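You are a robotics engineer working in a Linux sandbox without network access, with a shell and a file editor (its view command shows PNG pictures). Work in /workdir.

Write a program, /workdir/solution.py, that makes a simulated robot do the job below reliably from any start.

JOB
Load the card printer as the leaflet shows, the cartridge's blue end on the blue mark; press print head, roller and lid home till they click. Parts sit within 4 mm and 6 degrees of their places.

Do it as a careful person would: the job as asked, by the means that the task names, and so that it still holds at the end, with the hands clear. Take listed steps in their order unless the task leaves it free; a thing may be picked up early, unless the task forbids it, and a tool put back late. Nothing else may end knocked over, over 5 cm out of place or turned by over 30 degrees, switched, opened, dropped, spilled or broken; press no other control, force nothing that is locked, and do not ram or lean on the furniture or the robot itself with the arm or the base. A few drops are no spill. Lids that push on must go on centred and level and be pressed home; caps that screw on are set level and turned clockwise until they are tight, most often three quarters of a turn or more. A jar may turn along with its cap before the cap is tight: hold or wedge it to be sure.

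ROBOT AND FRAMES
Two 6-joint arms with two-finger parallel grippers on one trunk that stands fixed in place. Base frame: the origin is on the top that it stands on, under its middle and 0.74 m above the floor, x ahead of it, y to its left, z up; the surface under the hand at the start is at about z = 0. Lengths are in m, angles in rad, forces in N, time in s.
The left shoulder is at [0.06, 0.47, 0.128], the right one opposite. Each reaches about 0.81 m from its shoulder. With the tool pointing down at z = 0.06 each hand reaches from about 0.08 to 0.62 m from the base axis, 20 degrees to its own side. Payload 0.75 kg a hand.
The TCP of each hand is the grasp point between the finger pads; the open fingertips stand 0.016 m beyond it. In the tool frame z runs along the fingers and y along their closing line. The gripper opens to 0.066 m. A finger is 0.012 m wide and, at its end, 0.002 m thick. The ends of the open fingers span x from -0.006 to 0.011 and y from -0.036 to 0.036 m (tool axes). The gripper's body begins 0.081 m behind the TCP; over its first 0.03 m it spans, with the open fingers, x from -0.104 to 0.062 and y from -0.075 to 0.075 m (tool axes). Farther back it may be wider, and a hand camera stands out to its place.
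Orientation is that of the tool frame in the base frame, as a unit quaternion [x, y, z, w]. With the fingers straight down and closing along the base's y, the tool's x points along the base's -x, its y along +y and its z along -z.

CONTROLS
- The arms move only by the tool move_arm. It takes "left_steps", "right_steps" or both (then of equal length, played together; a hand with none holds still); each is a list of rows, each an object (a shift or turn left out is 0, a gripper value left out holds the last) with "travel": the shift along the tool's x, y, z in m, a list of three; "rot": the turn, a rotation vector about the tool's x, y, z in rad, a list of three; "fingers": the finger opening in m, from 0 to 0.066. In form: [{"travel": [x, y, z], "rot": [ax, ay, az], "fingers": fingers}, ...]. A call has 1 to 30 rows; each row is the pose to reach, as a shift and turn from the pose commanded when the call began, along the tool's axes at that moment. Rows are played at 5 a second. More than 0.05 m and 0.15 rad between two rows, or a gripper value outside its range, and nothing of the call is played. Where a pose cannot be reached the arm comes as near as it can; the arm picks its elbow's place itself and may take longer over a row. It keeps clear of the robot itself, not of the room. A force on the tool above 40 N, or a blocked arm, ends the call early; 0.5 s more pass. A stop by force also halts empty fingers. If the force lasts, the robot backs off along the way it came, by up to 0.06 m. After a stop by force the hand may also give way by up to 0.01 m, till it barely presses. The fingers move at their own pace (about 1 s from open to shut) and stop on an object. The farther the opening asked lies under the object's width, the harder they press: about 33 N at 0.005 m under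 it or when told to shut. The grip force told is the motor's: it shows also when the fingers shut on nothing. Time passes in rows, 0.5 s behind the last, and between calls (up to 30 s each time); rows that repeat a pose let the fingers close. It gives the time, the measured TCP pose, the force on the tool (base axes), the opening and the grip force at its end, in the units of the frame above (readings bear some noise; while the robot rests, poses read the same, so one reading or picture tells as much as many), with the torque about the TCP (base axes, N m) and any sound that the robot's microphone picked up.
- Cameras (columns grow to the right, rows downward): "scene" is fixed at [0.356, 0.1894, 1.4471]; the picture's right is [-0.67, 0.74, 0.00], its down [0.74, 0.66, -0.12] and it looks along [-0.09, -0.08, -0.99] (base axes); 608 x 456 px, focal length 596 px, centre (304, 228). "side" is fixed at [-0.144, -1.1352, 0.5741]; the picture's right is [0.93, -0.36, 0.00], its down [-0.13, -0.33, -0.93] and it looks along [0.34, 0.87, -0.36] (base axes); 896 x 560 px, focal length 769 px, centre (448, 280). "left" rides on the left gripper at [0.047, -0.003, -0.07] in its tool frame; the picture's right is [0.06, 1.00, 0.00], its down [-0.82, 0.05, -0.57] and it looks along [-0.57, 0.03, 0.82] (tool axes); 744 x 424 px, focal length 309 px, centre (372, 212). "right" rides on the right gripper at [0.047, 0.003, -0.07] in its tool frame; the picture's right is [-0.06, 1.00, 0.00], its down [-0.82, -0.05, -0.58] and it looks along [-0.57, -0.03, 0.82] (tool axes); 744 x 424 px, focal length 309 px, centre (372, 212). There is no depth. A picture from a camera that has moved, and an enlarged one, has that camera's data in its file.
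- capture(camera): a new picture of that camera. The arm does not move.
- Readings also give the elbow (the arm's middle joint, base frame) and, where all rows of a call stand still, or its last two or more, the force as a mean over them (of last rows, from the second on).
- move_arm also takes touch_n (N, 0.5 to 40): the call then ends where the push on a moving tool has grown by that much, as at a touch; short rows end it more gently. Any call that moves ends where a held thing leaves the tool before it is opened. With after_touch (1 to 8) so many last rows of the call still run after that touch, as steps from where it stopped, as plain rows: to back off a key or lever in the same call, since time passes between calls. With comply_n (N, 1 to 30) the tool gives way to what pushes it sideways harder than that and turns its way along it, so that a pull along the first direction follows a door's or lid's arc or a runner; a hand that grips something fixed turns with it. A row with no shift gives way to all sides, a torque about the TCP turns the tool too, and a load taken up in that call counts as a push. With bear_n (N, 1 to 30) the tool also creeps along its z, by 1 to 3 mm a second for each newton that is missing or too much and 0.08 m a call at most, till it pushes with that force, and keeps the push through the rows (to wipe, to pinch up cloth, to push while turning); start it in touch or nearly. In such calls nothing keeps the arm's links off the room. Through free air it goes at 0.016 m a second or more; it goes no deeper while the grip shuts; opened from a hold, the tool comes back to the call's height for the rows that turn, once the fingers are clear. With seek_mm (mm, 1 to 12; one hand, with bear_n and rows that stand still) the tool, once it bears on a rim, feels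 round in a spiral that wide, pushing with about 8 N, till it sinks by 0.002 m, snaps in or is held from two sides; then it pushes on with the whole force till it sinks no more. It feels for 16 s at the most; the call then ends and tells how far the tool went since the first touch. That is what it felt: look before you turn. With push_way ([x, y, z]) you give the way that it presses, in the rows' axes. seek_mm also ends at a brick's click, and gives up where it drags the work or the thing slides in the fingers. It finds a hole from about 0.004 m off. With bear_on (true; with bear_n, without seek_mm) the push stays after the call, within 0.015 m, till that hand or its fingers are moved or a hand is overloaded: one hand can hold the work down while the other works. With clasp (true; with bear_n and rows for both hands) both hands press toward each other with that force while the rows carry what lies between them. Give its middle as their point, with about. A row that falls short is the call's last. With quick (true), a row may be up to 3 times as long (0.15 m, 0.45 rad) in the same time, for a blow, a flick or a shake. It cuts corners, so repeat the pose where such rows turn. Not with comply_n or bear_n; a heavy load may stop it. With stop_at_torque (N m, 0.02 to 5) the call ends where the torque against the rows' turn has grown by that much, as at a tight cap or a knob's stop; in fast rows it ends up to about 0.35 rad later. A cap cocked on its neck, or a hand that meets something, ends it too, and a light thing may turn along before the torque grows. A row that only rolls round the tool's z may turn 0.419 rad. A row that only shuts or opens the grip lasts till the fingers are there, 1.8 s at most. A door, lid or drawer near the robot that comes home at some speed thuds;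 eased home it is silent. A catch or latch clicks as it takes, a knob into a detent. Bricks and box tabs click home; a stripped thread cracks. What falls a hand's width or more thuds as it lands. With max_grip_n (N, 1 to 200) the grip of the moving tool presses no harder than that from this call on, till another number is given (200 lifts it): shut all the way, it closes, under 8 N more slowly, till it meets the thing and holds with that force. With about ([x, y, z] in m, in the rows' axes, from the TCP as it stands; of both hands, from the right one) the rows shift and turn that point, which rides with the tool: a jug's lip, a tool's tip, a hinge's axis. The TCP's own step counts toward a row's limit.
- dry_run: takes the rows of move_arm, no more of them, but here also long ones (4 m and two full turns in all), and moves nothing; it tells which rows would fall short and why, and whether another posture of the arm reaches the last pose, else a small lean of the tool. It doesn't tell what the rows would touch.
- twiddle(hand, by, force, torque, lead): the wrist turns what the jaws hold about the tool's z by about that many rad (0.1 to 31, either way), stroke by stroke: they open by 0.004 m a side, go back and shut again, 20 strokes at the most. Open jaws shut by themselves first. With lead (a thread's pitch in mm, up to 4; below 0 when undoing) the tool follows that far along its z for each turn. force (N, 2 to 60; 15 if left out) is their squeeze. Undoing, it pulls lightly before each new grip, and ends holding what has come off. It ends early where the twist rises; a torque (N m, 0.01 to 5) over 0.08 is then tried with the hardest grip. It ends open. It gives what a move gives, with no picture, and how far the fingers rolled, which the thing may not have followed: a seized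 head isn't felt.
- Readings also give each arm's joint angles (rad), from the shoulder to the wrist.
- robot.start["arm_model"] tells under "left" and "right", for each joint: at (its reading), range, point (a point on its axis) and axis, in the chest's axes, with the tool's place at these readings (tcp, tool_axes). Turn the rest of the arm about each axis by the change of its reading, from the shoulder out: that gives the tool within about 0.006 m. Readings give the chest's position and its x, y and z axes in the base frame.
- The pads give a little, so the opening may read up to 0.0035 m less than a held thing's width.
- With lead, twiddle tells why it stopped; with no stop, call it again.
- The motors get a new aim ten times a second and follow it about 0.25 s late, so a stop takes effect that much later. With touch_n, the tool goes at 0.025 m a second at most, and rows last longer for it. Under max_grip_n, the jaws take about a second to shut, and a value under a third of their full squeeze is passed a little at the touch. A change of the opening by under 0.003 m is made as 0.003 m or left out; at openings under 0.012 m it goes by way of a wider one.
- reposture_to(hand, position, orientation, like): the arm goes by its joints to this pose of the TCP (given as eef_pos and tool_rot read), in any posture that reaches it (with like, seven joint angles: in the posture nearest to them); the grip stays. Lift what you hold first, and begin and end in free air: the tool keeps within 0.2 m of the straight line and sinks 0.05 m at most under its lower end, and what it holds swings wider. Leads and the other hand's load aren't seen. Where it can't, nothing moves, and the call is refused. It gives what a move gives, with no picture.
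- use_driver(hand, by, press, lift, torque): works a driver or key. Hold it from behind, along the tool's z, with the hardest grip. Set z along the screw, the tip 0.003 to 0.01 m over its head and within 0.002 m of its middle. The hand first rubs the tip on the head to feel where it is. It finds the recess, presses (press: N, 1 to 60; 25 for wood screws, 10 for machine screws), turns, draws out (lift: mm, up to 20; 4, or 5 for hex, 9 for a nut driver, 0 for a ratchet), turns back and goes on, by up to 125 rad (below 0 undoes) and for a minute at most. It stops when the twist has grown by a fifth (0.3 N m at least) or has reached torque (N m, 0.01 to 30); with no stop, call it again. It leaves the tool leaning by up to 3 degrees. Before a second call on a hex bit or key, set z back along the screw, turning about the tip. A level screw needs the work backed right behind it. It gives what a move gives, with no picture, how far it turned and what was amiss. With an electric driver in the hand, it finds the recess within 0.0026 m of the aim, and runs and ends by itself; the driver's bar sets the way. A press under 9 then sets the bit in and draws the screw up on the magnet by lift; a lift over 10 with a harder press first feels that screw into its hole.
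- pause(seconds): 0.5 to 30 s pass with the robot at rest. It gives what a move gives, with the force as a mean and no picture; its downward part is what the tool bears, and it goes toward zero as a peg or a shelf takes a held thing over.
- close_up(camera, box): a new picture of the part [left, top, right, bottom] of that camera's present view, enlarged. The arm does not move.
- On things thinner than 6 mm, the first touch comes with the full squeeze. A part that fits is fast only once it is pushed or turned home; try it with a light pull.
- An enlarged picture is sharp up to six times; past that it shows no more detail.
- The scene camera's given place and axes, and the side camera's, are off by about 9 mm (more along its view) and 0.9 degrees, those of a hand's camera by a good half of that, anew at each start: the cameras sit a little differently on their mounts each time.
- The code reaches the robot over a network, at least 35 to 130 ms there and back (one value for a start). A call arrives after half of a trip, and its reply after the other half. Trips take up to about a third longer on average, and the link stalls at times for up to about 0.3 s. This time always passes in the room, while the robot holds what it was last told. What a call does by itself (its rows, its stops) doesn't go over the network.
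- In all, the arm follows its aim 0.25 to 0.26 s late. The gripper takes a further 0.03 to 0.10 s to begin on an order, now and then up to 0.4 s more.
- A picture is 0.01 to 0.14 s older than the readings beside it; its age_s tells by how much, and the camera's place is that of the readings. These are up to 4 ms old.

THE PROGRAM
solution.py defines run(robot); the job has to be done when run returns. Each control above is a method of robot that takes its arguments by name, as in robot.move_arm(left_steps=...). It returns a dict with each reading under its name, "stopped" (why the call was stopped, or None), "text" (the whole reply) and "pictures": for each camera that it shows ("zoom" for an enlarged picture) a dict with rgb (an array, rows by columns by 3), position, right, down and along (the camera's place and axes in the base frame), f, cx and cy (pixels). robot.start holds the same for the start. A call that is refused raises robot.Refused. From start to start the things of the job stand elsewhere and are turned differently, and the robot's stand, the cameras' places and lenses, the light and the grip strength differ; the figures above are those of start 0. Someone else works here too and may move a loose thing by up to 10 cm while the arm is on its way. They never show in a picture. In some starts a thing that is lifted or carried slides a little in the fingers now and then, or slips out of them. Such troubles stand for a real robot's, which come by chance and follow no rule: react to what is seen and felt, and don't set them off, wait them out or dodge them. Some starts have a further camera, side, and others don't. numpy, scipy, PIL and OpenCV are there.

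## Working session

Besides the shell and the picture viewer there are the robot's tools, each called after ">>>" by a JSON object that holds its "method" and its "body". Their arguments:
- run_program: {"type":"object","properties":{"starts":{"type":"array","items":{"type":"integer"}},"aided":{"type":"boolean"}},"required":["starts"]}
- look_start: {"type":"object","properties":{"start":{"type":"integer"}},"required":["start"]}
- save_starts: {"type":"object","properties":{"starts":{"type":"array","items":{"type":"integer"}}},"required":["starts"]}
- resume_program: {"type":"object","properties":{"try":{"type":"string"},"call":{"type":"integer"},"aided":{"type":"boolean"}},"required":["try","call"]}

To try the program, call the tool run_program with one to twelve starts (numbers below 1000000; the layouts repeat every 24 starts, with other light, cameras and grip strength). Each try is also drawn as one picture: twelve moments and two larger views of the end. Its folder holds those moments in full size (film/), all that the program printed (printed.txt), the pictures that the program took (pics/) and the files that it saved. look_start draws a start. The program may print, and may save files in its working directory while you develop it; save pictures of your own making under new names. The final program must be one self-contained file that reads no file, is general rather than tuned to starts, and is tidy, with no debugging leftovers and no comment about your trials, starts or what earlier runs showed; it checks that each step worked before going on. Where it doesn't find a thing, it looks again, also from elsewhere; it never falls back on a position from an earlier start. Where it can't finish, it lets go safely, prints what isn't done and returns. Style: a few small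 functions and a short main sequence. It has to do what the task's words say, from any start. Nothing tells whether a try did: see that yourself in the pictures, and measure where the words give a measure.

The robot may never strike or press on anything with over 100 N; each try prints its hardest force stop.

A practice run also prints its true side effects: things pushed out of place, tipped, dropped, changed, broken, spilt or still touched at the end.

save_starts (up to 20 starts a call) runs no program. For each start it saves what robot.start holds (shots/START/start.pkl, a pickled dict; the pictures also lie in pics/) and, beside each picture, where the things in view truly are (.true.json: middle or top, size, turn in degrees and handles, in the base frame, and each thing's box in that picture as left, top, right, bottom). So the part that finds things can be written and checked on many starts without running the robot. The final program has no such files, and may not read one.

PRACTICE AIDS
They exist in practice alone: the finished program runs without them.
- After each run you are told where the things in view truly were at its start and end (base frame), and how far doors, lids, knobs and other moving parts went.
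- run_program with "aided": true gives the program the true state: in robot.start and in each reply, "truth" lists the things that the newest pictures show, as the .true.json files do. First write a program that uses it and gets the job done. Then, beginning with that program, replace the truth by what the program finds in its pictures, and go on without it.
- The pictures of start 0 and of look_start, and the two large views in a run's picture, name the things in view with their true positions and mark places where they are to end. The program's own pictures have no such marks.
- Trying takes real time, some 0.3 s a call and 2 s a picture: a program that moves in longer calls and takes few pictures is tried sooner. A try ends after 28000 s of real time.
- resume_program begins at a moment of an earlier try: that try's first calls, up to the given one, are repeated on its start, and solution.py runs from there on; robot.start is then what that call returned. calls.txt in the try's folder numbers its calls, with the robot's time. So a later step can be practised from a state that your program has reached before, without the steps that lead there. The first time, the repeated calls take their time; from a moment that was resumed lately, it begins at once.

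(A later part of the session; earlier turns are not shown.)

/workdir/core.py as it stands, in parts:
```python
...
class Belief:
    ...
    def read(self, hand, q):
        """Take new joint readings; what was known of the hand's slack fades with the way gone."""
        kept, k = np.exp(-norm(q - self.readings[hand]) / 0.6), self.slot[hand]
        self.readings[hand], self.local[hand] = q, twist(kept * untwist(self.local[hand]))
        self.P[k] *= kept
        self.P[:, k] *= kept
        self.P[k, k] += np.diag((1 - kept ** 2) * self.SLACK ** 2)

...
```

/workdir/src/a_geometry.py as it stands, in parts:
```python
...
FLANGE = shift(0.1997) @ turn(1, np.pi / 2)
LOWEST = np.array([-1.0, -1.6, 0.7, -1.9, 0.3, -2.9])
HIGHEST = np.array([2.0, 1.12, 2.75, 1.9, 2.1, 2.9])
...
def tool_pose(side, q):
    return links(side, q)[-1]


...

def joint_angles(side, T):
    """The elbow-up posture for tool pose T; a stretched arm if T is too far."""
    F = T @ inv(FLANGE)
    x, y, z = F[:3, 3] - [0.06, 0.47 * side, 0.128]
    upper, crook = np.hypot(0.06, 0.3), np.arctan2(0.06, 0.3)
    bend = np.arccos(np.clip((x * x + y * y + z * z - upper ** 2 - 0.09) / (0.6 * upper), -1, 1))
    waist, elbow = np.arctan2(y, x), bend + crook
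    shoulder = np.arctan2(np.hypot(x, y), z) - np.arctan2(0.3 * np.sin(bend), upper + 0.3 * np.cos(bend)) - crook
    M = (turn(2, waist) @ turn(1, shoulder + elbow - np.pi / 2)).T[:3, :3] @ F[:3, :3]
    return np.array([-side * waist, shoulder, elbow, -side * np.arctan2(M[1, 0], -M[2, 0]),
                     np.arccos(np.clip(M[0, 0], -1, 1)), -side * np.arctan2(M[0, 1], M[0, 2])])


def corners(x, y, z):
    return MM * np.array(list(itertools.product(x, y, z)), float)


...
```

```bash
cd /workdir && cat src/e_arm.py src/f_look.py dev.py t3.py build.py lst.py
```

```text
# ---------------------------------------------------------------- moving a soft arm

class Trouble(Exception):
    """A step did not work."""


YIELD = 1 / np.array([72, 255, 235, 65, 72, 12])
FRICTION = MM * np.array([4.5, 11, 7, 2, 1.5, 5.5])
OPEN = 0.066


def read_posture(reply, hand):
    T = shift(*reply[hand + '_eef_pos'])
    T[:3, :3] = Rotation.from_quat(reply[hand + '_tool_rot']).as_matrix()
    return joint_angles(SIDE[hand], T)


def strides(side, a, b, step):
    """Postures from a (left out) to b, at most `step` apart in the tool's place and three times that in rad."""
    for n in itertools.count(1):
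        postures = np.linspace(a, b, n + 1)
        poses = [tool_pose(side, q) for q in postures]
        if max(norm(untwist(inv(A) @ B) / [1, 1, 1, 3, 3, 3]) for A, B in zip(poses, poses[1:])) < step:
            return list(postures[1:])


class Arm:
    """Commands joint postures ahead of sag and friction, and learns what its commands still miss by."""

    def __init__(self, robot, belief, hand):
        self.robot, self.belief, self.hand, self.side = robot, belief, hand, SIDE[hand]
        self.q = self.goal = read_posture(robot.start, hand)
        self.width, self.heard = robot.start[hand + '_width'], ''
        self.way, self.doubt = np.zeros(6), 9.
        self.aim = self.order(self.q, 0)

    def order(self, q, push):
        """The command that holds posture q while the pads push down with `push` newtons."""
        tool, J = tool_pose(self.side, q), jacobian(self.side, q)
        loads = ((apply(tool, np.array([-0.01, 0, -0.16])), 9.5), ((tool @ PAD)[:3, 3], -push))
        torque = sum(J.T @ np.r_[0, 0, up, np.cross(point, [0, 0, up])] for point, up in loads)
        return q + FRICTION * self.way + YIELD * torque

    def follow(self, postures, push=0., free=True, **options):
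        """Go through the postures; `free` says that nothing is touched at the end."""
        orders, start = [self.aim], self.q
        for q, force in zip(postures, np.ones(len(postures)) * push):
            self.way = np.where(abs(q - self.goal) > 0.5 * MM, np.sign(q - self.goal), self.way)
            self.goal = q
            orders += strides(self.side, orders[-1], self.order(q, force), 0.032)
        for i in range(1, len(orders), 26):
            if self.play(orders[i:i + 26], **options):
                self.goal, self.way, self.doubt = self.q, np.zeros(6), 9.
                self.aim = self.order(self.q, 0)
                raise Trouble(f'the {self.hand} arm was stopped: {self.reply["stopped"]}')
        self.doubt += 0.5 + 2 * norm(self.q - start)
        if free:
            self.doubt /= 1 + self.doubt
            self.aim = self.aim + self.doubt * (self.order(self.q, 0) - self.aim)

    def play(self, orders, fingers=None, **options):
        back = inv(tool_pose(self.side, self.aim))
        steps = [untwist(back @ tool_pose(self.side, q)) for q in orders]
        rows = [{'travel': list(x[:3]), 'rot': list(x[3:])} | ({} if fingers is None else {'fingers': fingers})
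                for x in steps]
        self.reply = self.robot.move_arm(**{self.hand + '_steps': rows}, **options)
        self.aim, self.q = orders[-1], read_posture(self.reply, self.hand)
        self.width, self.heard = self.reply[self.hand + '_width'], self.heard + self.reply['text']
        self.belief.read(self.hand, self.q)
        return self.reply['stopped']

    def grip(self, opening, **options):
        for _ in range(3):
            before = self.width
            self.play([self.aim] * 3, fingers=opening, **options)
            if abs(self.width - opening) < MM or abs(self.width - before) < 0.3 * MM:
                break

    def line(self, T, step=0.015, **options):
        """Take the tool straight to T."""
        A = self.belief.tool(self.hand, self.goal)
        n = 1 + int(norm(gap(A, T) / [1, 1, 1, 3, 3, 3]) / step)
        self.follow([self.belief.posture(self.hand, between(A, T, min(i / n, 1))) for i in range(1, n + 2)], **options)

    def settle(self, T, tolerance, rise=0.012, tries=6):
        """Come down to T with all joints on the move, again and again till the tool rests close enough."""
        for _ in range(tries):
            goal = self.belief.posture(self.hand, T)
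            back = self.belief.posture(self.hand, shift(z=rise) @ T) - goal
            back = np.where(back < 0, -1, 1) * np.maximum(abs(back), 0.012)
            self.follow([goal + share * back for share in (1, 1, 0.66, 0.33, 0, 0)])
            if norm(gap(self.belief.tool(self.hand, self.q), T)[:3] * [1, 1, 0.5]) < tolerance:
                break
# ---------------------------------------------------------------- looking

GOOD, RESTING = 0.45, ((10, 10, 0.2), (0.1, 0.1, 8))


def camera_pose(picture):
    T = shift(*picture['position'])
    T[:3, :3] = Rotation.from_matrix(np.transpose([picture[k] for k in ('right', 'down', 'along')])).as_matrix()
    return T


def box_corners(shape):
    return corners(*shape.bounds().T / MM)


def rested(name, T, level=0.):
    """Pose T after the thing has come to rest on a top at that level, in its nearest way."""
    rests = [rest @ turn(2, a) for rest in RESTS[name] for a in (0, np.pi)]
    rest = max(rests, key=lambda R: R[2, :3] @ T[2, :3])
    R = T @ inv(rest)
    return shift(T[0, 3], T[1, 3], level) @ turn(2, np.arctan2(R[1, 0] - R[0, 1], R[0, 0] + R[1, 1])) @ rest


class Cell:
    """The robot, and what it knows of the things around it."""

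    def __init__(self, robot):
        self.robot, self.belief, self.lost = robot, Belief(), set(SHAPES)
        self.table, self.mounts = np.array([136., 148, 122]), {}
        self.belief.put('scene camera', None, camera_pose(robot.start['pictures']['scene']), spreads(11, 0.9))
        for hand in SIDE:
            self.belief.add_arm(hand, read_posture(robot.start, hand), camera_pose(robot.start['pictures'][hand]))
            self.mounts[hand] = self.belief.local[hand + ' camera']
        self.arms = {hand: Arm(robot, self.belief, hand) for hand in SIDE}

    def known(self, *but):
        return [name for name in SHAPES if name in self.belief.slot and name not in but]

    def load_of(self, hand):
        return next((name for name in self.known() if self.belief.parent[name] == hand), None)

    def picture(self, camera, box=None):
        """A new view, enlarged if a box is given, with the robot itself blanked out."""
        reply = self.robot.capture(camera=camera) if box is None else self.robot.close_up(camera=camera, box=box)
        shot = reply['pictures'][camera if box is None else 'zoom']
        view = View(camera + ' camera', shot['rgb'], shot['f'], (shot['cx'] - 0.5, shot['cy'] - 0.5),
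                    table_colour(shot['rgb'], self.table))
        if camera in SIDE:
            self.belief.read(camera, joint_angles(SIDE[camera], camera_pose(shot) @ inv(self.mounts[camera])))
            self.sight_fingers(camera, view)
        back = inv(self.belief.pose(view.camera))
        for hand, arm in self.arms.items():
            pieces = arm_pieces(arm.side, self.belief.readings[hand] + self.belief.offsets[hand], arm.width)
            for piece in pieces[:4] if hand == camera else pieces:
                view.blank(apply(back @ self.belief.local[hand + ' base'], piece), int(view.f / 90))
        return view

    def sight_fingers(self, hand, view):
        """Find from the open fingers how the hand's camera truly sits."""
        M, doubt = self.belief.expect(hand, view.camera)
        if self.arms[hand].width > 0.06 and not self.load_of(hand) and np.trace(doubt[:3, :3]) > (0.6 * MM) ** 2:
            doubt = 2 * doubt + np.diag(spreads(0.5, 0.2) ** 2)
            score, M, information = search(fingers_shape(self.arms[hand].width), view, [M], doubt, behind=None)
            if score > GOOD:
                self.belief.learn(hand, view.camera, M, information)

    def hiders(self, name, view):
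        return [(SHAPES[other], self.belief.relate(other, view.camera)[0]) for other in self.known(name, *self.lost)]

    def shown(self, name, view):
        """The share of a thing's edges that the view should show."""
        M = self.belief.relate(name, view.camera)[0]
        if not view.shows(view.pixels(apply(M, SHAPES[name].edges[::5, :3])), True).any():
            return 0.
        return (seen_edges(SHAPES[name], view, M, self.hiders(name, view))[3].sum()
                / (seen_edges(SHAPES[name], view, M, (), True)[3].sum() + 1))

    def sight(self, name, view):
        """Look for a thing where it is thought to be, and learn from what is seen."""
        M, doubt = self.belief.expect(name, view.camera)
        doubt = 3 * doubt + np.diag(spreads(0.7, 0.3) ** 2)
        variances, axes = np.linalg.eigh(doubt[3:, 3:])
        middle, n = shift(*SHAPES[name].bounds().mean(0)), int(np.sqrt(variances[-1]) / (4 * DEG))
        guesses = [M @ middle @ twist(np.r_[0, 0, 0, axes[:, -1] * k * 6 * DEG]) @ inv(middle) for k in range(-n, n + 1)]
        behind = 'table' if self.belief.parent[name] is None and name != 'leaflet' else None
        score, M, information = search(SHAPES[name], view, guesses, doubt, self.hiders(name, view), behind)
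        return score > GOOD and self.belief.learn(name, view.camera, M, information)

    def spots(self, name, view):
        """Places on the table where the view has most of a thing's key colour."""
        if KEY_COLOUR[name] is None:
            return [(0.45, -0.12), (0.45, 0.12)]
        C, size = self.belief.pose(view.camera), SHAPES[name].bounds()[1]
        grid = np.stack(np.meshgrid(np.arange(0, 0.76, 0.003), np.arange(-0.63, 0.63, 0.003), [size[2] / 2]), -1)[:, :, 0]
        uv = view.pixels(apply(inv(C), grid))
        clear = View(view.camera, view.rgb[:1, :1], view.f, view.centre, view.table, view.free.copy())
        for shape, M in self.hiders(name, view) + [(None, inv(C))]:
            clear.blank(apply(M, POLE if shape is None else box_corners(shape)), 1)
        amount = view.colours[TINT[KEY_COLOUR[name]]][view.at(uv)] * clear.shows(uv)
        amount = cv2.GaussianBlur(amount, (0, 0), size[0] / 0.006)
        peaks = np.argwhere((amount == cv2.dilate(amount, np.ones((15, 15)))) & (amount > 0.12))
        return [grid[i, j, :2] for i, j in sorted(peaks, key=lambda p: -amount[tuple(p)])[:3]]

    def discover(self, name, view):
        """Look for a thing anywhere in the view."""
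        shape, back, hiders = SHAPES[name], inv(self.belief.pose(view.camera)), self.hiders(name, view)
        far = 80 if KEY_COLOUR[name] is None else 400 * shape.bounds()[1, 0] + 6
        best = (GOOD, None)
        for spot, rest in itertools.product(self.spots(name, view), RESTS[name]):
            centred = shift(*-apply(rest, shape.bounds().mean(0))[:2]) @ rest
            guesses = [back @ shift(*spot) @ turn(2, a * DEG) @ centred for a in range(0, 360, 10)]
            axes = np.kron(np.eye(2), rest[:3, :3])
            doubt = axes.T @ np.diag(spreads((far, far, 4), (1, 1, 8)) ** 2) @ axes
            found = search(shape, view, guesses, doubt, hiders, 'table' if name != 'leaflet' else None)
            best = max(best, found[:2], key=lambda item: item[0])
        if best[1] is not None:
            self.belief.put(name, None, rested(name, inv(back) @ best[1]), spreads(*RESTING))
            if self.sight(name, view):
                self.lost.discard(name)
        return name not in self.lost

    def look(self, camera, box=None):
        """Take a picture and check on all things in it. Gives those that were seen."""
        view, seen = self.picture(camera, box), set()
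        for name in self.known(*self.lost):
            share = self.shown(name, view)
            if share > 0.25 and self.sight(name, view):
                seen.add(name)
            elif share > 0.7 and self.belief.parent[name] is None:
                self.lost.add(name)
        return seen | {name for name in KEY_COLOUR if name in self.lost and self.discover(name, view)}
import pickle, json, time, os, sys
os.system('python3 /workdir/build.py')
sys.path.insert(0,'/workdir')
from core import *
from mont import mont
np.set_printoptions(precision=2,suppress=True,linewidth=200)
U=np.r_[[1e3]*3,[1/DEG]*3]
def rd(r,h):
    T=shift(*r[h+'_eef_pos']); T[:3,:3]=Rotation.from_quat(r[h+'_tool_rot']).as_matrix(); return T
def campose(pic):
    T=shift(*pic['position']); u,_,vt=np.linalg.svd(np.array([pic['right'],pic['down'],pic['along']]).T); T[:3,:3]=u@vt; return T
def mkview(pic,name='x'):
    v=View(name,pic['rgb'],pic['f'],(pic['cx']-.5,pic['cy']-.5),table_colour(pic['rgb'],np.array([136.,148,122]))); v.pose=campose(pic); return v
NAME={'ribbon cartridge':'cartridge','card hopper':'hopper','blank card pack':'pack','card weight':'weight','print head':'head','cleaning roller':'roller','printer lid':'lid','card printer':'printer','card printer leaflet':'leaflet'}
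def truth(things):
    out={}
    for t in things:
        n=NAME[t['name']]; y=t['yaw']*DEG
        out[n]=shift(*t['centre'])@(turn(2,y)@turn(1,np.pi/2) if t['tilt']>45 else turn(2,y+(0 if n in('head','roller') else np.pi/2)))@shift(z=-t['size'][2]/2)
    return out
def draw(name,v,M,im=None,z=1,col=(255,0,255),others=()):
    if im is None: im=cv2.resize((255*(v.rgb/255.)**.7*(.6+.4*v.free[...,None])).astype(np.uint8),None,fx=z,fy=z,interpolation=cv2.INTER_CUBIC)
    P,uv,n,w=seen_edges(SHAPES[name] if isinstance(name,str) else name,v,M,others)
    for p in (uv+.5)*z-.5: cv2.circle(im,tuple(int(x) for x in p*16),14,col,-1,cv2.LINE_AA,4)
    return im
from dev import *
import core
class Fake:
    def __init__(s,st): s.start=st; s.pic=None
    def capture(s,camera): return {'pictures':s.pic or s.start['pictures']}
def alltruth(s):
    import glob; seen={}
    for f in glob.glob(f'shots/{s}/pics/*.true.json'):
        for t in json.load(open(f))['things']: seen[t['name']]=t
    return truth(seen.values())
def err(n,T,TR):
    c=shift(*SHAPES[n].bounds().mean(0)); e=min((gap(TR[n]@c,T@turn(2,a)@c) for a in ((0,) if n in('cartridge','printer','leaflet') else (0,np.pi))),key=lambda e:norm(e[3:])); return e*U
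os_=core.search; last=[]
def srch(*a,**k):
    r=os_(*a,**k); last.append(round(float(r[0]),2)); return r
core.search=srch
if __name__=='__main__':
  for s in map(int,sys.argv[1:]):
    st=pickle.load(open(f'shots/{s}/start.pkl','rb')); TR=alltruth(s); c=Cell(Fake(st)); t=time.time(); v=c.picture('scene'); out=''
    im=None
    for n in KEY_COLOUR:
        last.clear(); ok=c.discover(n,v)
        e=err(n,c.belief.pose(n),TR) if ok and n in TR and n!='leaflet' else np.zeros(6)
        out+=f' {n[:4]}:{"" if ok else "MISS"}{last[-1] if ok else ""}/{sorted(last[:-1] if ok else last)[::-1][:2]} {norm(e[:3]):.0f}mm {norm(e[3:]):.0f}d'.replace('0.','.').replace(', ',',')
        if ok: im=draw(n,v,c.belief.relate(n,v.camera)[0],im,2,others=c.hiders(n,v))
    print(s,f'{time.time()-t:.0f}s',out); cv2.imwrite(f'/tmp/sc{s}.png',im[...,::-1])
import glob,sys
parts=sorted(glob.glob('/workdir/src/[a-z]_*.py'))
open('/workdir/core.py','w').write('\n\n'.join(open(p).read() for p in parts))
import pickle, json, glob, sys, os
for s in range(24):
    f=f'shots/{s}/pics/000_scene.true.json'
    if not os.path.exists(f): continue
    d=pickle.load(open(f'shots/{s}/start.pkl','rb'))
    print('START',s,list(d['pictures']), d['left_eef_pos'], d['right_eef_pos'], d['pictures']['scene']['position'], d['pictures']['scene']['f'], d['pictures']['scene']['rgb'].shape, d['pictures']['left']['rgb'].shape, d['pictures']['left']['f'])
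    seen={}
    for f in glob.glob(f'shots/{s}/pics/*.true.json'):
        for t in json.load(open(f))['things']:
            seen[t['name']]=t
    for n in sorted(seen):
        t=seen[n]; print('   %-22s'%n, t['centre'], t['size'], t['yaw'], t['tilt'], t['foot_top_z'], {k:v for k,v in t.items() if k not in('name','centre','size','yaw','tilt','foot_top_z','box')} or '')
```

View /workdir/start0/pics/000_scene.png

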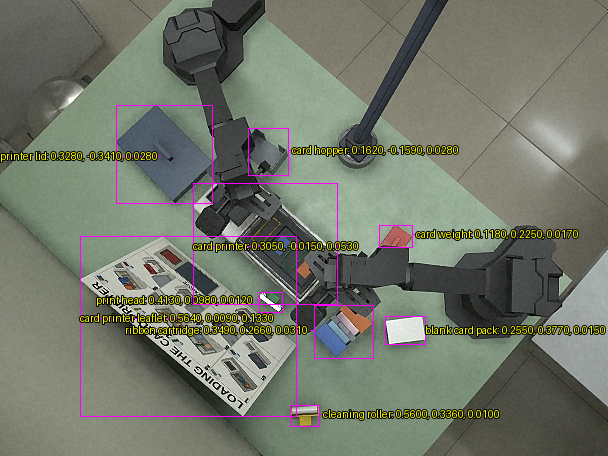

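View /workdir/start0/pics/000_side.png

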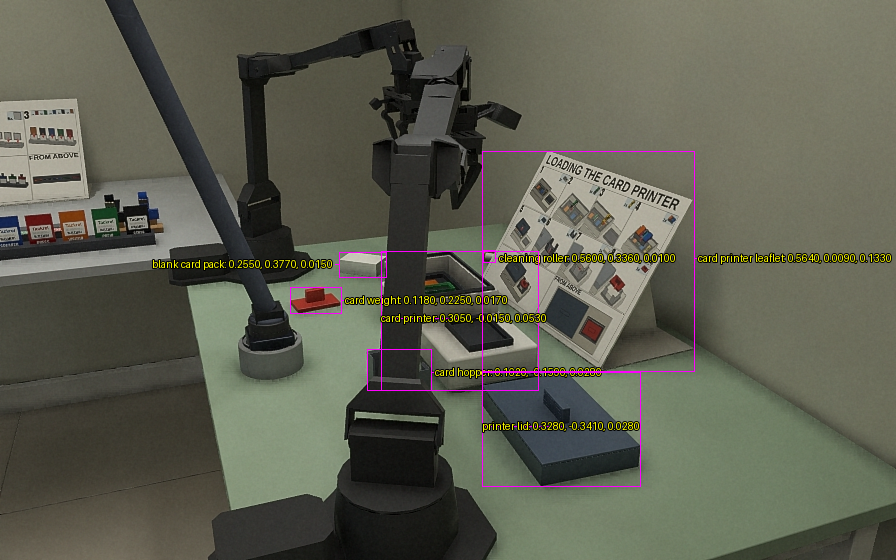

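```bash
cd /workdir && python3 lst.py | cut -c1-170
```

```text
START 0 ['scene', 'right', 'left', 'side'] [0.2921, 0.2005, 0.3013] [0.2811, -0.0594, 0.2727] [0.356  0.1894 1.4471] 595.5 (456, 608, 3) (424, 744, 3) 309.2
   blank card pack        [0.255, 0.377, 0.015] [0.086, 0.054, 0.03] -41.0 0 [0.0, 0.03] 
   card hopper            [0.162, -0.159, 0.028] [0.094, 0.062, 0.056] 96.0 0 [0.0, 0.056] 
   card printer           [0.305, -0.015, 0.053] [0.35, 0.15, 0.105] -90.0 0 [0.0, 0.105] 
   card printer leaflet   [0.564, 0.009, 0.133] [0.42, 0.193, 0.265] -86.0 0 [0.0, 0.265] 
   card weight            [0.118, 0.225, 0.017] [0.084, 0.052, 0.034] 6.0 0 [0.0, 0.034] 
   cleaning roller        [0.56, 0.336, 0.01] [0.02, 0.066, 0.044] 46.0 90 [0.0, 0.02] 
   print head             [0.413, 0.098, 0.012] [0.024, 0.06, 0.029] -174.0 90 [0.0, 0.024] 
   printer lid            [0.328, -0.341, 0.028] [0.208, 0.136, 0.056] -93.0 0 [0.0, 0.056] 
   ribbon cartridge       [0.349, 0.266, 0.031] [0.12, 0.076, 0.062] -5.0 0 [0.0, 0.062] 
START 1 ['scene', 'right', 'left', 'side'] [0.3121, 0.166, 0.2847] [0.3386, -0.0947, 0.2376] [-0.0464 -0.089   1.1798] 621.0 (456, 608, 3) (424, 744, 3) 309.2
   blank card pack        [0.167, 0.267, 0.015] [0.086, 0.054, 0.03] 108.0 0 [0.0, 0.03] 
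   card hopper            [0.188, -0.2, 0.028] [0.094, 0.062, 0.056] 140.0 0 [0.0, 0.056] 
   card printer           [0.355, -0.065, 0.053] [0.35, 0.15, 0.105] -90.0 0 [0.0, 0.105] 
   card printer leaflet   [0.605, -0.036, 0.133] [0.42, 0.193, 0.265] -87.0 0 [0.0, 0.265] 
   card weight            [0.323, 0.387, 0.017] [0.084, 0.052, 0.034] 88.0 0 [0.0, 0.034] 
   cleaning roller        [0.184, -0.05, 0.01] [0.02, 0.066, 0.044] -40.0 90 [0.0, 0.02] 
   print head             [0.171, 0.147, 0.012] [0.024, 0.06, 0.029] 83.0 90 [0.0, 0.024] 
   printer lid            [0.487, -0.388, 0.028] [0.208, 0.136, 0.056] 79.0 0 [0.0, 0.056] 
   ribbon cartridge       [0.411, 0.225, 0.031] [0.12, 0.076, 0.062] -83.0 0 [0.0, 0.062] 
START 2 ['scene', 'right', 'left', 'side'] [0.3466, 0.2868, 0.2401] [0.3433, -0.0721, 0.2376] [ 0.0523 -0.0339  1.1207] 475.2 (456, 608, 3) (424, 744, 3) 309.2
   blank card pack        [0.358, 0.446, 0.015] [0.086, 0.054, 0.03] -148.0 0 [0.0, 0.03] 
   card hopper            [0.112, -0.141, 0.028] [0.094, 0.062, 0.056] -85.0 0 [0.0, 0.056] 
   card printer           [0.355, -0.015, 0.053] [0.35, 0.15, 0.105] -90.0 0 [0.0, 0.105] 
   card printer leaflet   [0.612, -0.014, 0.133] [0.42, 0.193, 0.265] -92.0 0 [0.0, 0.265] 
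   card weight            [0.615, 0.306, 0.017] [0.084, 0.052, 0.034] -121.0 0 [0.0, 0.034] 
   cleaning roller        [0.222, 0.247, 0.01] [0.02, 0.066, 0.044] 93.0 90 [0.0, 0.02] 
   print head             [0.31, 0.283, 0.012] [0.024, 0.06, 0.029] -173.0 90 [0.0, 0.024] 
   printer lid            [0.402, -0.4, 0.028] [0.208, 0.136, 0.056] 98.0 0 [0.0, 0.056] 
   ribbon cartridge       [0.417, 0.221, 0.031] [0.12, 0.076, 0.062] 7.0 0 [0.0, 0.062] 
START 3 ['scene', 'right', 'left', 'side'] [0.3394, 0.29, 0.2791] [0.2843, -0.0341, 0.2374] [-0.1624  0.2283  1.4722] 626.4 (456, 608, 3) (424, 744, 3) 309.2
   blank card pack        [0.386, 0.304, 0.015] [0.086, 0.054, 0.03] -64.0 0 [0.0, 0.03] 
   card hopper            [0.116, -0.07, 0.028] [0.094, 0.062, 0.056] 145.0 0 [0.0, 0.056] 
   card printer           [0.355, 0.035, 0.053] [0.35, 0.15, 0.105] -90.0 0 [0.0, 0.105] 
   card printer leaflet   [0.634, 0.04, 0.133] [0.42, 0.193, 0.265] -90.0 0 [0.0, 0.265] 
   card weight            [0.487, 0.113, 0.017] [0.084, 0.052, 0.034] 101.0 0 [0.0, 0.034] 
   cleaning roller        [0.599, 0.456, 0.01] [0.02, 0.066, 0.044] 99.0 90 [0.0, 0.02] 
   print head             [0.168, 0.317, 0.012] [0.024, 0.06, 0.029] -140.0 90 [0.0, 0.024] 
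   printer lid            [0.444, -0.347, 0.028] [0.208, 0.136, 0.056] 96.0 0 [0.0, 0.056] 
   ribbon cartridge       [0.56, 0.34, 0.031] [0.12, 0.076, 0.062] 77.0 0 [0.0, 0.062] 
START 4 ['scene', 'right', 'left', 'side'] [0.3807, 0.2581, 0.239] [0.3359, -0.1032, 0.2376] [0.3025 0.0341 1.5712] 558.1 (456, 608, 3) (424, 744, 3) 309.2
   blank card pack        [0.377, 0.412, 0.015] [0.086, 0.054, 0.03] -50.0 0 [0.0, 0.03] 
   card hopper            [0.128, -0.118, 0.028] [0.094, 0.062, 0.056] 34.0 0 [0.0, 0.056] 
   card printer           [0.305, -0.065, 0.053] [0.35, 0.15, 0.105] -90.0 0 [0.0, 0.105] 
   card printer leaflet   [0.545, -0.087, 0.133] [0.42, 0.193, 0.265] -89.0 0 [0.0, 0.265] 
   card weight            [0.262, 0.215, 0.017] [0.084, 0.052, 0.034] 5.0 0 [0.0, 0.034] 
   cleaning roller        [0.145, 0.018, 0.01] [0.02, 0.066, 0.044] -49.0 90 [0.0, 0.02] 
   print head             [0.167, 0.144, 0.012] [0.024, 0.06, 0.029] -135.0 90 [0.0, 0.024] 
   printer lid            [0.388, -0.465, 0.028] [0.208, 0.136, 0.056] 109.0 0 [0.0, 0.056] 
   ribbon cartridge       [0.535, 0.224, 0.031] [0.12, 0.076, 0.062] -109.0 0 [0.0, 0.062] 
START 5 ['scene', 'right', 'left', 'side'] [0.3221, 0.145, 0.239] [0.3949, -0.4696, 0.2358] [-0.178  -0.2075  1.4328] 626.4 (456, 608, 3) (424, 744, 3) 309.2
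   blank card pack        [0.256, 0.334, 0.015] [0.086, 0.054, 0.03] 153.0 0 [0.0, 0.03] 
   card hopper            [0.174, -0.165, 0.028] [0.094, 0.062, 0.056] -134.0 0 [0.0, 0.056] 
   card printer           [0.355, -0.065, 0.053] [0.35, 0.15, 0.105] -90.0 0 [0.0, 0.105] 
   card printer leaflet   [0.564, 0.069, 0.133] [0.42, 0.193, 0.265] -94.0 0 [0.0, 0.265] 
   card weight            [0.398, 0.274, 0.017] [0.084, 0.052, 0.034] 81.0 0 [0.0, 0.034] 
   cleaning roller        [0.179, 0.131, 0.01] [0.02, 0.066, 0.044] -60.0 90 [0.0, 0.02] 
   print head             [0.163, -0.02, 0.012] [0.024, 0.06, 0.029] -155.0 90 [0.0, 0.024] 
   printer lid            [0.274, -0.395, 0.028] [0.208, 0.136, 0.056] 42.0 0 [0.0, 0.056] 
   ribbon cartridge       [0.299, 0.196, 0.031] [0.12, 0.076, 0.062] -81.0 0 [0.0, 0.062] 
START 6 ['scene', 'right', 'left', 'side'] [0.2979, 0.1923, 0.2966] [0.3464, -0.0577, 0.2369] [-0.0225 -0.2752  1.1437] 542.0 (456, 608, 3) (424, 744, 3) 309.2
   blank card pack        [0.335, 0.377, 0.015] [0.086, 0.054, 0.03] -159.0 0 [0.0, 0.03] 
   card hopper            [0.16, -0.06, 0.028] [0.094, 0.062, 0.056] -50.0 0 [0.0, 0.056] 
   card printer           [0.355, -0.065, 0.053] [0.35, 0.15, 0.105] -90.0 0 [0.0, 0.105] 
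   card printer leaflet   [0.569, -0.119, 0.133] [0.42, 0.193, 0.265] -91.0 0 [0.0, 0.265] 
   card weight            [0.267, 0.206, 0.017] [0.084, 0.052, 0.034] -17.0 0 [0.0, 0.034] 
   cleaning roller        [0.177, 0.107, 0.01] [0.02, 0.066, 0.044] -179.0 90 [0.0, 0.02] 
   print head             [0.137, 0.201, 0.012] [0.024, 0.06, 0.029] -127.0 90 [0.0, 0.024] 
   printer lid            [0.33, -0.398, 0.028] [0.208, 0.136, 0.056] -120.0 0 [0.0, 0.056] 
   ribbon cartridge       [0.406, 0.221, 0.031] [0.12, 0.076, 0.062] -82.0 0 [0.0, 0.062] 
START 7 ['scene', 'right', 'left', 'side'] [0.3175, 0.387, 0.2935] [0.3941, -0.4697, 0.2014] [-0.0967  0.0301  1.1333] 536.4 (456, 608, 3) (424, 744, 3) 309.2
   blank card pack        [0.517, 0.387, 0.015] [0.086, 0.054, 0.03] -23.0 0 [0.0, 0.03] 
   card hopper            [0.179, -0.153, 0.028] [0.094, 0.062, 0.056] 123.0 0 [0.0, 0.056] 
   card printer           [0.355, 0.035, 0.053] [0.35, 0.15, 0.105] -90.0 0 [0.0, 0.105] 
   card weight            [0.107, 0.169, 0.017] [0.084, 0.052, 0.034] 167.0 0 [0.0, 0.034] 
   cleaning roller        [0.155, 0.336, 0.01] [0.02, 0.066, 0.044] -171.0 90 [0.0, 0.02] 
   print head             [0.269, 0.514, 0.012] [0.024, 0.06, 0.029] -159.0 90 [0.0, 0.024] 
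   printer lid            [0.417, -0.329, 0.028] [0.208, 0.136, 0.056] 8.0 0 [0.0, 0.056] 
   ribbon cartridge       [0.338, 0.322, 0.031] [0.12, 0.076, 0.062] -126.0 0 [0.0, 0.062] 
START 8 ['scene', 'right', 'left', 'side'] [0.278, 0.0796, 0.2766] [0.3221, -0.1429, 0.2386] [-0.0072  0.1277  1.1109] 472.7 (456, 608, 3) (424, 744, 3) 309.2
   blank card pack        [0.195, 0.195, 0.015] [0.086, 0.054, 0.03] -59.0 0 [0.0, 0.03] 
   card hopper            [0.169, -0.117, 0.028] [0.094, 0.062, 0.056] 91.0 0 [0.0, 0.056] 
   card printer           [0.355, -0.065, 0.053] [0.35, 0.15, 0.105] -90.0 0 [0.0, 0.105] 
   card printer leaflet   [0.625, -0.045, 0.133] [0.42, 0.193, 0.265] -90.0 0 [0.0, 0.265] 
   card weight            [0.4, 0.332, 0.017] [0.084, 0.052, 0.034] 16.0 0 [0.0, 0.034] 
   cleaning roller        [0.153, 0.047, 0.01] [0.02, 0.066, 0.044] 15.0 90 [0.0, 0.02] 
   print head             [0.486, -0.078, 0.012] [0.024, 0.06, 0.029] -20.0 90 [0.0, 0.024] 
   printer lid            [0.398, -0.387, 0.028] [0.208, 0.136, 0.056] 169.0 0 [0.0, 0.056] 
   ribbon cartridge       [0.384, 0.211, 0.031] [0.12, 0.076, 0.062] -18.0 0 [0.0, 0.062] 
START 9 ['scene', 'right', 'left', 'side'] [0.3171, 0.155, 0.2385] [0.3454, -0.0628, 0.2368] [-0.1308  0.2758  1.5044] 626.4 (456, 608, 3) (424, 744, 3) 309.2
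   blank card pack        [0.139, 0.201, 0.015] [0.086, 0.054, 0.03] 75.0 0 [0.0, 0.03] 
   card hopper            [0.185, -0.198, 0.028] [0.094, 0.062, 0.056] 76.0 0 [0.0, 0.056] 
   card printer           [0.355, -0.015, 0.053] [0.35, 0.15, 0.105] -90.0 0 [0.0, 0.105] 
   card printer leaflet   [0.606, 0.015, 0.133] [0.42, 0.193, 0.265] -90.0 0 [0.0, 0.265] 
   card weight            [0.402, 0.414, 0.017] [0.084, 0.052, 0.034] -37.0 0 [0.0, 0.034] 
   cleaning roller        [0.147, 0.319, 0.01] [0.02, 0.066, 0.044] 113.0 90 [0.0, 0.02] 
   print head             [0.238, 0.116, 0.012] [0.024, 0.06, 0.029] -160.0 90 [0.0, 0.024] 
   printer lid            [0.428, -0.375, 0.028] [0.208, 0.136, 0.056] -36.0 0 [0.0, 0.056] 
   ribbon cartridge       [0.404, 0.28, 0.031] [0.12, 0.076, 0.062] -17.0 0 [0.0, 0.062] 
START 10 ['scene', 'right', 'left', 'side'] [0.352, 0.3153, 0.2903] [0.394, -0.4691, 0.2016] [0.0024 0.0901 1.1739] 495.1 (456, 608, 3) (424, 744, 3) 309.2
   blank card pack        [0.218, 0.473, 0.015] [0.086, 0.054, 0.03] 116.0 0 [0.0, 0.03] 
   card hopper            [0.179, -0.085, 0.028] [0.094, 0.062, 0.056] 5.0 0 [0.0, 0.056] 
   card printer           [0.355, 0.035, 0.053] [0.35, 0.15, 0.105] -90.0 0 [0.0, 0.105] 
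   card printer leaflet   [0.611, 0.031, 0.133] [0.42, 0.193, 0.265] -89.0 0 [0.0, 0.265] 
   card weight            [0.391, 0.292, 0.017] [0.084, 0.052, 0.034] 180.0 0 [0.0, 0.034] 
   cleaning roller        [0.311, 0.388, 0.01] [0.02, 0.066, 0.044] -93.0 90 [0.0, 0.02] 
   print head             [0.532, 0.316, 0.012] [0.024, 0.06, 0.029] 167.0 90 [0.0, 0.024] 
   printer lid            [0.459, -0.331, 0.028] [0.208, 0.136, 0.056] 166.0 0 [0.0, 0.056] 
   ribbon cartridge       [0.169, 0.242, 0.031] [0.12, 0.076, 0.062] 6.0 0 [0.0, 0.062] 
START 11 ['scene', 'right', 'left', 'side'] [0.304, 0.1802, 0.2385] [0.347, -0.054, 0.238] [ 0.5563 -0.3129  1.5116] 499.7 (456, 608, 3) (424, 744, 3) 309.2
   blank card pack        [0.374, 0.412, 0.015] [0.086, 0.054, 0.03] -174.0 0 [0.0, 0.03] 
   card hopper            [0.224, -0.337, 0.028] [0.094, 0.062, 0.056] -95.0 0 [0.0, 0.056] 
   card printer           [0.355, -0.065, 0.053] [0.35, 0.15, 0.105] -90.0 0 [0.0, 0.105] 
   card printer leaflet   [0.621, -0.068, 0.133] [0.42, 0.193, 0.265] -89.0 0 [0.0, 0.265] 
   card weight            [0.29, 0.269, 0.017] [0.084, 0.052, 0.034] 3.0 0 [0.0, 0.034] 
   cleaning roller        [0.216, 0.156, 0.01] [0.02, 0.066, 0.044] -16.0 90 [0.0, 0.02] 
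   print head             [0.603, 0.336, 0.012] [0.024, 0.06, 0.029] 178.0 90 [0.0, 0.024] 
   printer lid            [0.542, -0.419, 0.028] [0.208, 0.136, 0.056] -11.0 0 [0.0, 0.056] 
   ribbon cartridge       [0.446, 0.216, 0.031] [0.12, 0.076, 0.062] 89.0 0 [0.0, 0.062] 
```

```bash
cd /workdir && python3 - <<'EOF'
import re
p='src/a_geometry.py'; s=open(p).read()
a=s.index('def joint_angles'); b=s.index('def corners')
s=s[:a]+'''def joint_angles(side, T):
    """The elbow-up posture for each tool pose in T; a stretched arm where it is too far."""
    F = np.moveaxis(T @ inv(FLANGE), (-2, -1), (0, 1))
    x, y, z = F[0, 3] - 0.06, F[1, 3] - 0.47 * side, F[2, 3] - 0.128
    upper, crook = np.hypot(0.06, 0.3), np.arctan2(0.06, 0.3)
    bend = np.arccos(np.clip((x * x + y * y + z * z - upper ** 2 - 0.09) / (0.6 * upper), -1, 1))
    waist, elbow = np.arctan2(y, x), bend + crook
    shoulder = np.arctan2(np.hypot(x, y), z) - np.arctan2(0.3 * np.sin(bend), upper + 0.3 * np.cos(bend)) - crook
    out, across = np.cos(waist) * F[0] + np.sin(waist) * F[1], np.cos(waist) * F[1] - np.sin(waist) * F[0]
    c, s = np.sin(shoulder + elbow), -np.cos(shoulder + elbow)
    along, up = c * out - s * F[2], s * out + c * F[2]
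    return np.stack([-side * waist, shoulder, elbow, -side * np.arctan2(across[0], -up[0]),
                     np.arccos(np.clip(along[0], -1, 1)), -side * np.arctan2(along[1], along[2])], -1)


'''+s[b:]
open(p,'w').write(s)
EOF
cat > t4.py <<'EOF'
from dev import *
r=np.random.default_rng(0)
for side in (1,-1):
    Q=r.uniform(LOWEST,HIGHEST,(200,6)); Q[:,1]=abs(Q[:,1]); T=np.array([tool_pose(side,q) for q in Q])
    e=abs(joint_angles(side,T)-Q).max(1); print(np.sort(e)[[100,180,-1]], abs(joint_angles(side,T[0])-Q[0]).max(), joint_angles(side,T.reshape(20,10,4,4)).shape)
EOF
python3 t4.py; cat solution.py | head -40; cat mont.py; ls runs/013_start1; head -c 1500 runs/013_start1/calls.txt
```

```text
[0. 0. 0.] 2.220446049250313e-16 (20, 10, 6)
[0. 0. 0.] 2.220446049250313e-16 (20, 10, 6)
import sys; sys.path.insert(0,'/workdir')
from dev import *
def run(robot):
    B=Belief(); A={}; rng=np.random.default_rng(0)
    for h in SIDE: B.add_arm(h,read_posture(robot.start,h),campose(robot.start['pictures'][h])); A[h]=Arm(robot,B,h)
    A['right'].line(shift(.3,-.45,.25)@DOWN,.03); a=A['left']
    a.grip(0.); log=[]
    for p,R in (((.27,.5),EYE),((.5,.38),EYE),((.5,.38),turn(1,-.5)),((.52,.38),turn(0,.5)),((.56,.22),turn(1,-.3))):
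        T=shift(*p,.012)@R@DOWN@inv(PAD); a.line(shift(z=.12)@T,.03); a.line(T)
        try:
            a.line(shift(z=-.013)@T,free=False); q=a.q; aim0=a.order(q,0); J=jacobian(1,q); P=(tool_pose(1,q)@PAD)[:3,3]
            for F in [[0,0,z] for z in (3,8,13,18,23,28,18,8)]+[[x,y,15] for x,y in ((5,0),(0,5),(-5,0),(0,-5),(5,0),(0,0))]:
                F=-np.array(F,float); o=aim0+YIELD*(J.T@np.r_[F,np.cross(P,F)]); a.play(strides(1,a.aim,o,.03)+[o]*3); r=a.reply
                if r['stopped']: raise Trouble
                log.append((p,R,F,a.aim,a.q,r))
                if r['left_mean force'][2]>31: break
        except Trouble: a.goal=a.q; a.aim=a.q; a.doubt=9
        a.line(shift(z=.12)@T,.03)
    pickle.dump(log,open('log.pkl','wb'))
import pickle, sys, cv2, numpy as np
def mont(ims,out,cols=2,labels=None,scale=1):
    h=max(i.shape[0] for i in ims); w=max(i.shape[1] for i in ims); rows=(len(ims)+cols-1)//cols
    W=np.zeros((h*rows,w*cols,3),np.uint8)
    for k,i in enumerate(ims):
        i=np.ascontiguousarray(i).copy()
        if labels: cv2.putText(i,labels[k],(5,18),0,0.6,(255,255,0),2)
        W[(k//cols)*h:(k//cols)*h+i.shape[0],(k%cols)*w:(k%cols)*w+i.shape[1]]=i
    if scale!=1: W=cv2.resize(W,None,fx=scale,fy=scale,interpolation=cv2.INTER_AREA)
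    cv2.imwrite(out,W[...,::-1])
if __name__=='__main__':
    log=pickle.load(open(sys.argv[1],'rb')); d={n:list(r['pictures'].values())[0]['rgb'] for n,h,a,r in log}
    if len(sys.argv)==2: print(list(d))
    else: mont([d[n] for n in sys.argv[2:]],'v.png',labels=sys.argv[2:])
calls.txt
film
film.png
log.pkl
pics
printed.txt
solution.py
1 3.5 s move_arm
2 5.5 s move_arm
3 9.0 s move_arm
4 11.4 s move_arm
5 12.5 s move_arm
6 13.9 s move_arm
7 15.4 s move_arm
8 16.8 s move_arm
9 18.3 s move_arm
10 19.7 s move_arm
11 21.2 s move_arm
12 22.6 s move_arm
13 24.1 s move_arm
14 25.5 s move_arm
15 27.0 s move_arm
16 28.4 s move_arm
17 29.9 s move_arm
18 31.3 s move_arm
19 32.7 s move_arm
20 34.8 s move_arm
21 37.7 s move_arm
22 40.3 s move_arm
23 41.4 s move_arm
24 42.8 s move_arm
25 44.3 s move_arm
26 45.7 s move_arm
27 47.1 s move_arm
28 48.6 s move_arm
29 50.0 s move_arm
30 51.5 s move_arm
31 53.0 s move_arm
32 54.4 s move_arm
33 55.9 s move_arm
34 57.5 s move_arm
35 59.0 s move_arm
36 60.6 s move_arm
37 62.0 s move_arm
38 64.1 s move_arm
39 66.2 s move_arm
40 68.9 s move_arm
41 70.0 s move_arm
42 71.4 s move_arm
43 72.8 s move_arm
44 74.3 s move_arm
45 75.8 s move_arm
46 77.2 s move_arm
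47 78.7 s move_arm
48 80.1 s move_arm
49 81.5 s move_arm
50 83.2 s move_arm
51 84.8 s move_arm
52 86.5 s move_arm
53 88.1 s move_arm
54 89.8 s move_arm
55 91.2 s move_arm
56 93.5 s move_arm
57 96.2 s move_arm
58 98.6 s move_arm
59 99.7 s move_arm
60 101.1 s move_arm
61 102.6 s move_arm
62 104.0 s move_arm
63 105.5 s move_arm
64 106.9 s move_arm
65 108.4 s move_arm
66 110.6 s move_arm
67 113.3 s move_arm
68 115.7 s move_arm
69 116.8 s move_arm
70 118.2 s move_arm
71 119.7 s move_arm
72 121.1 s move_arm
73 122.6 s move_arm
74 124.0 s move_arm
75 125.5 s move_arm
76 126.9 s move_arm
77 128.4 s move_arm
78 130.0 s move_arm
79 131.5 s 
```

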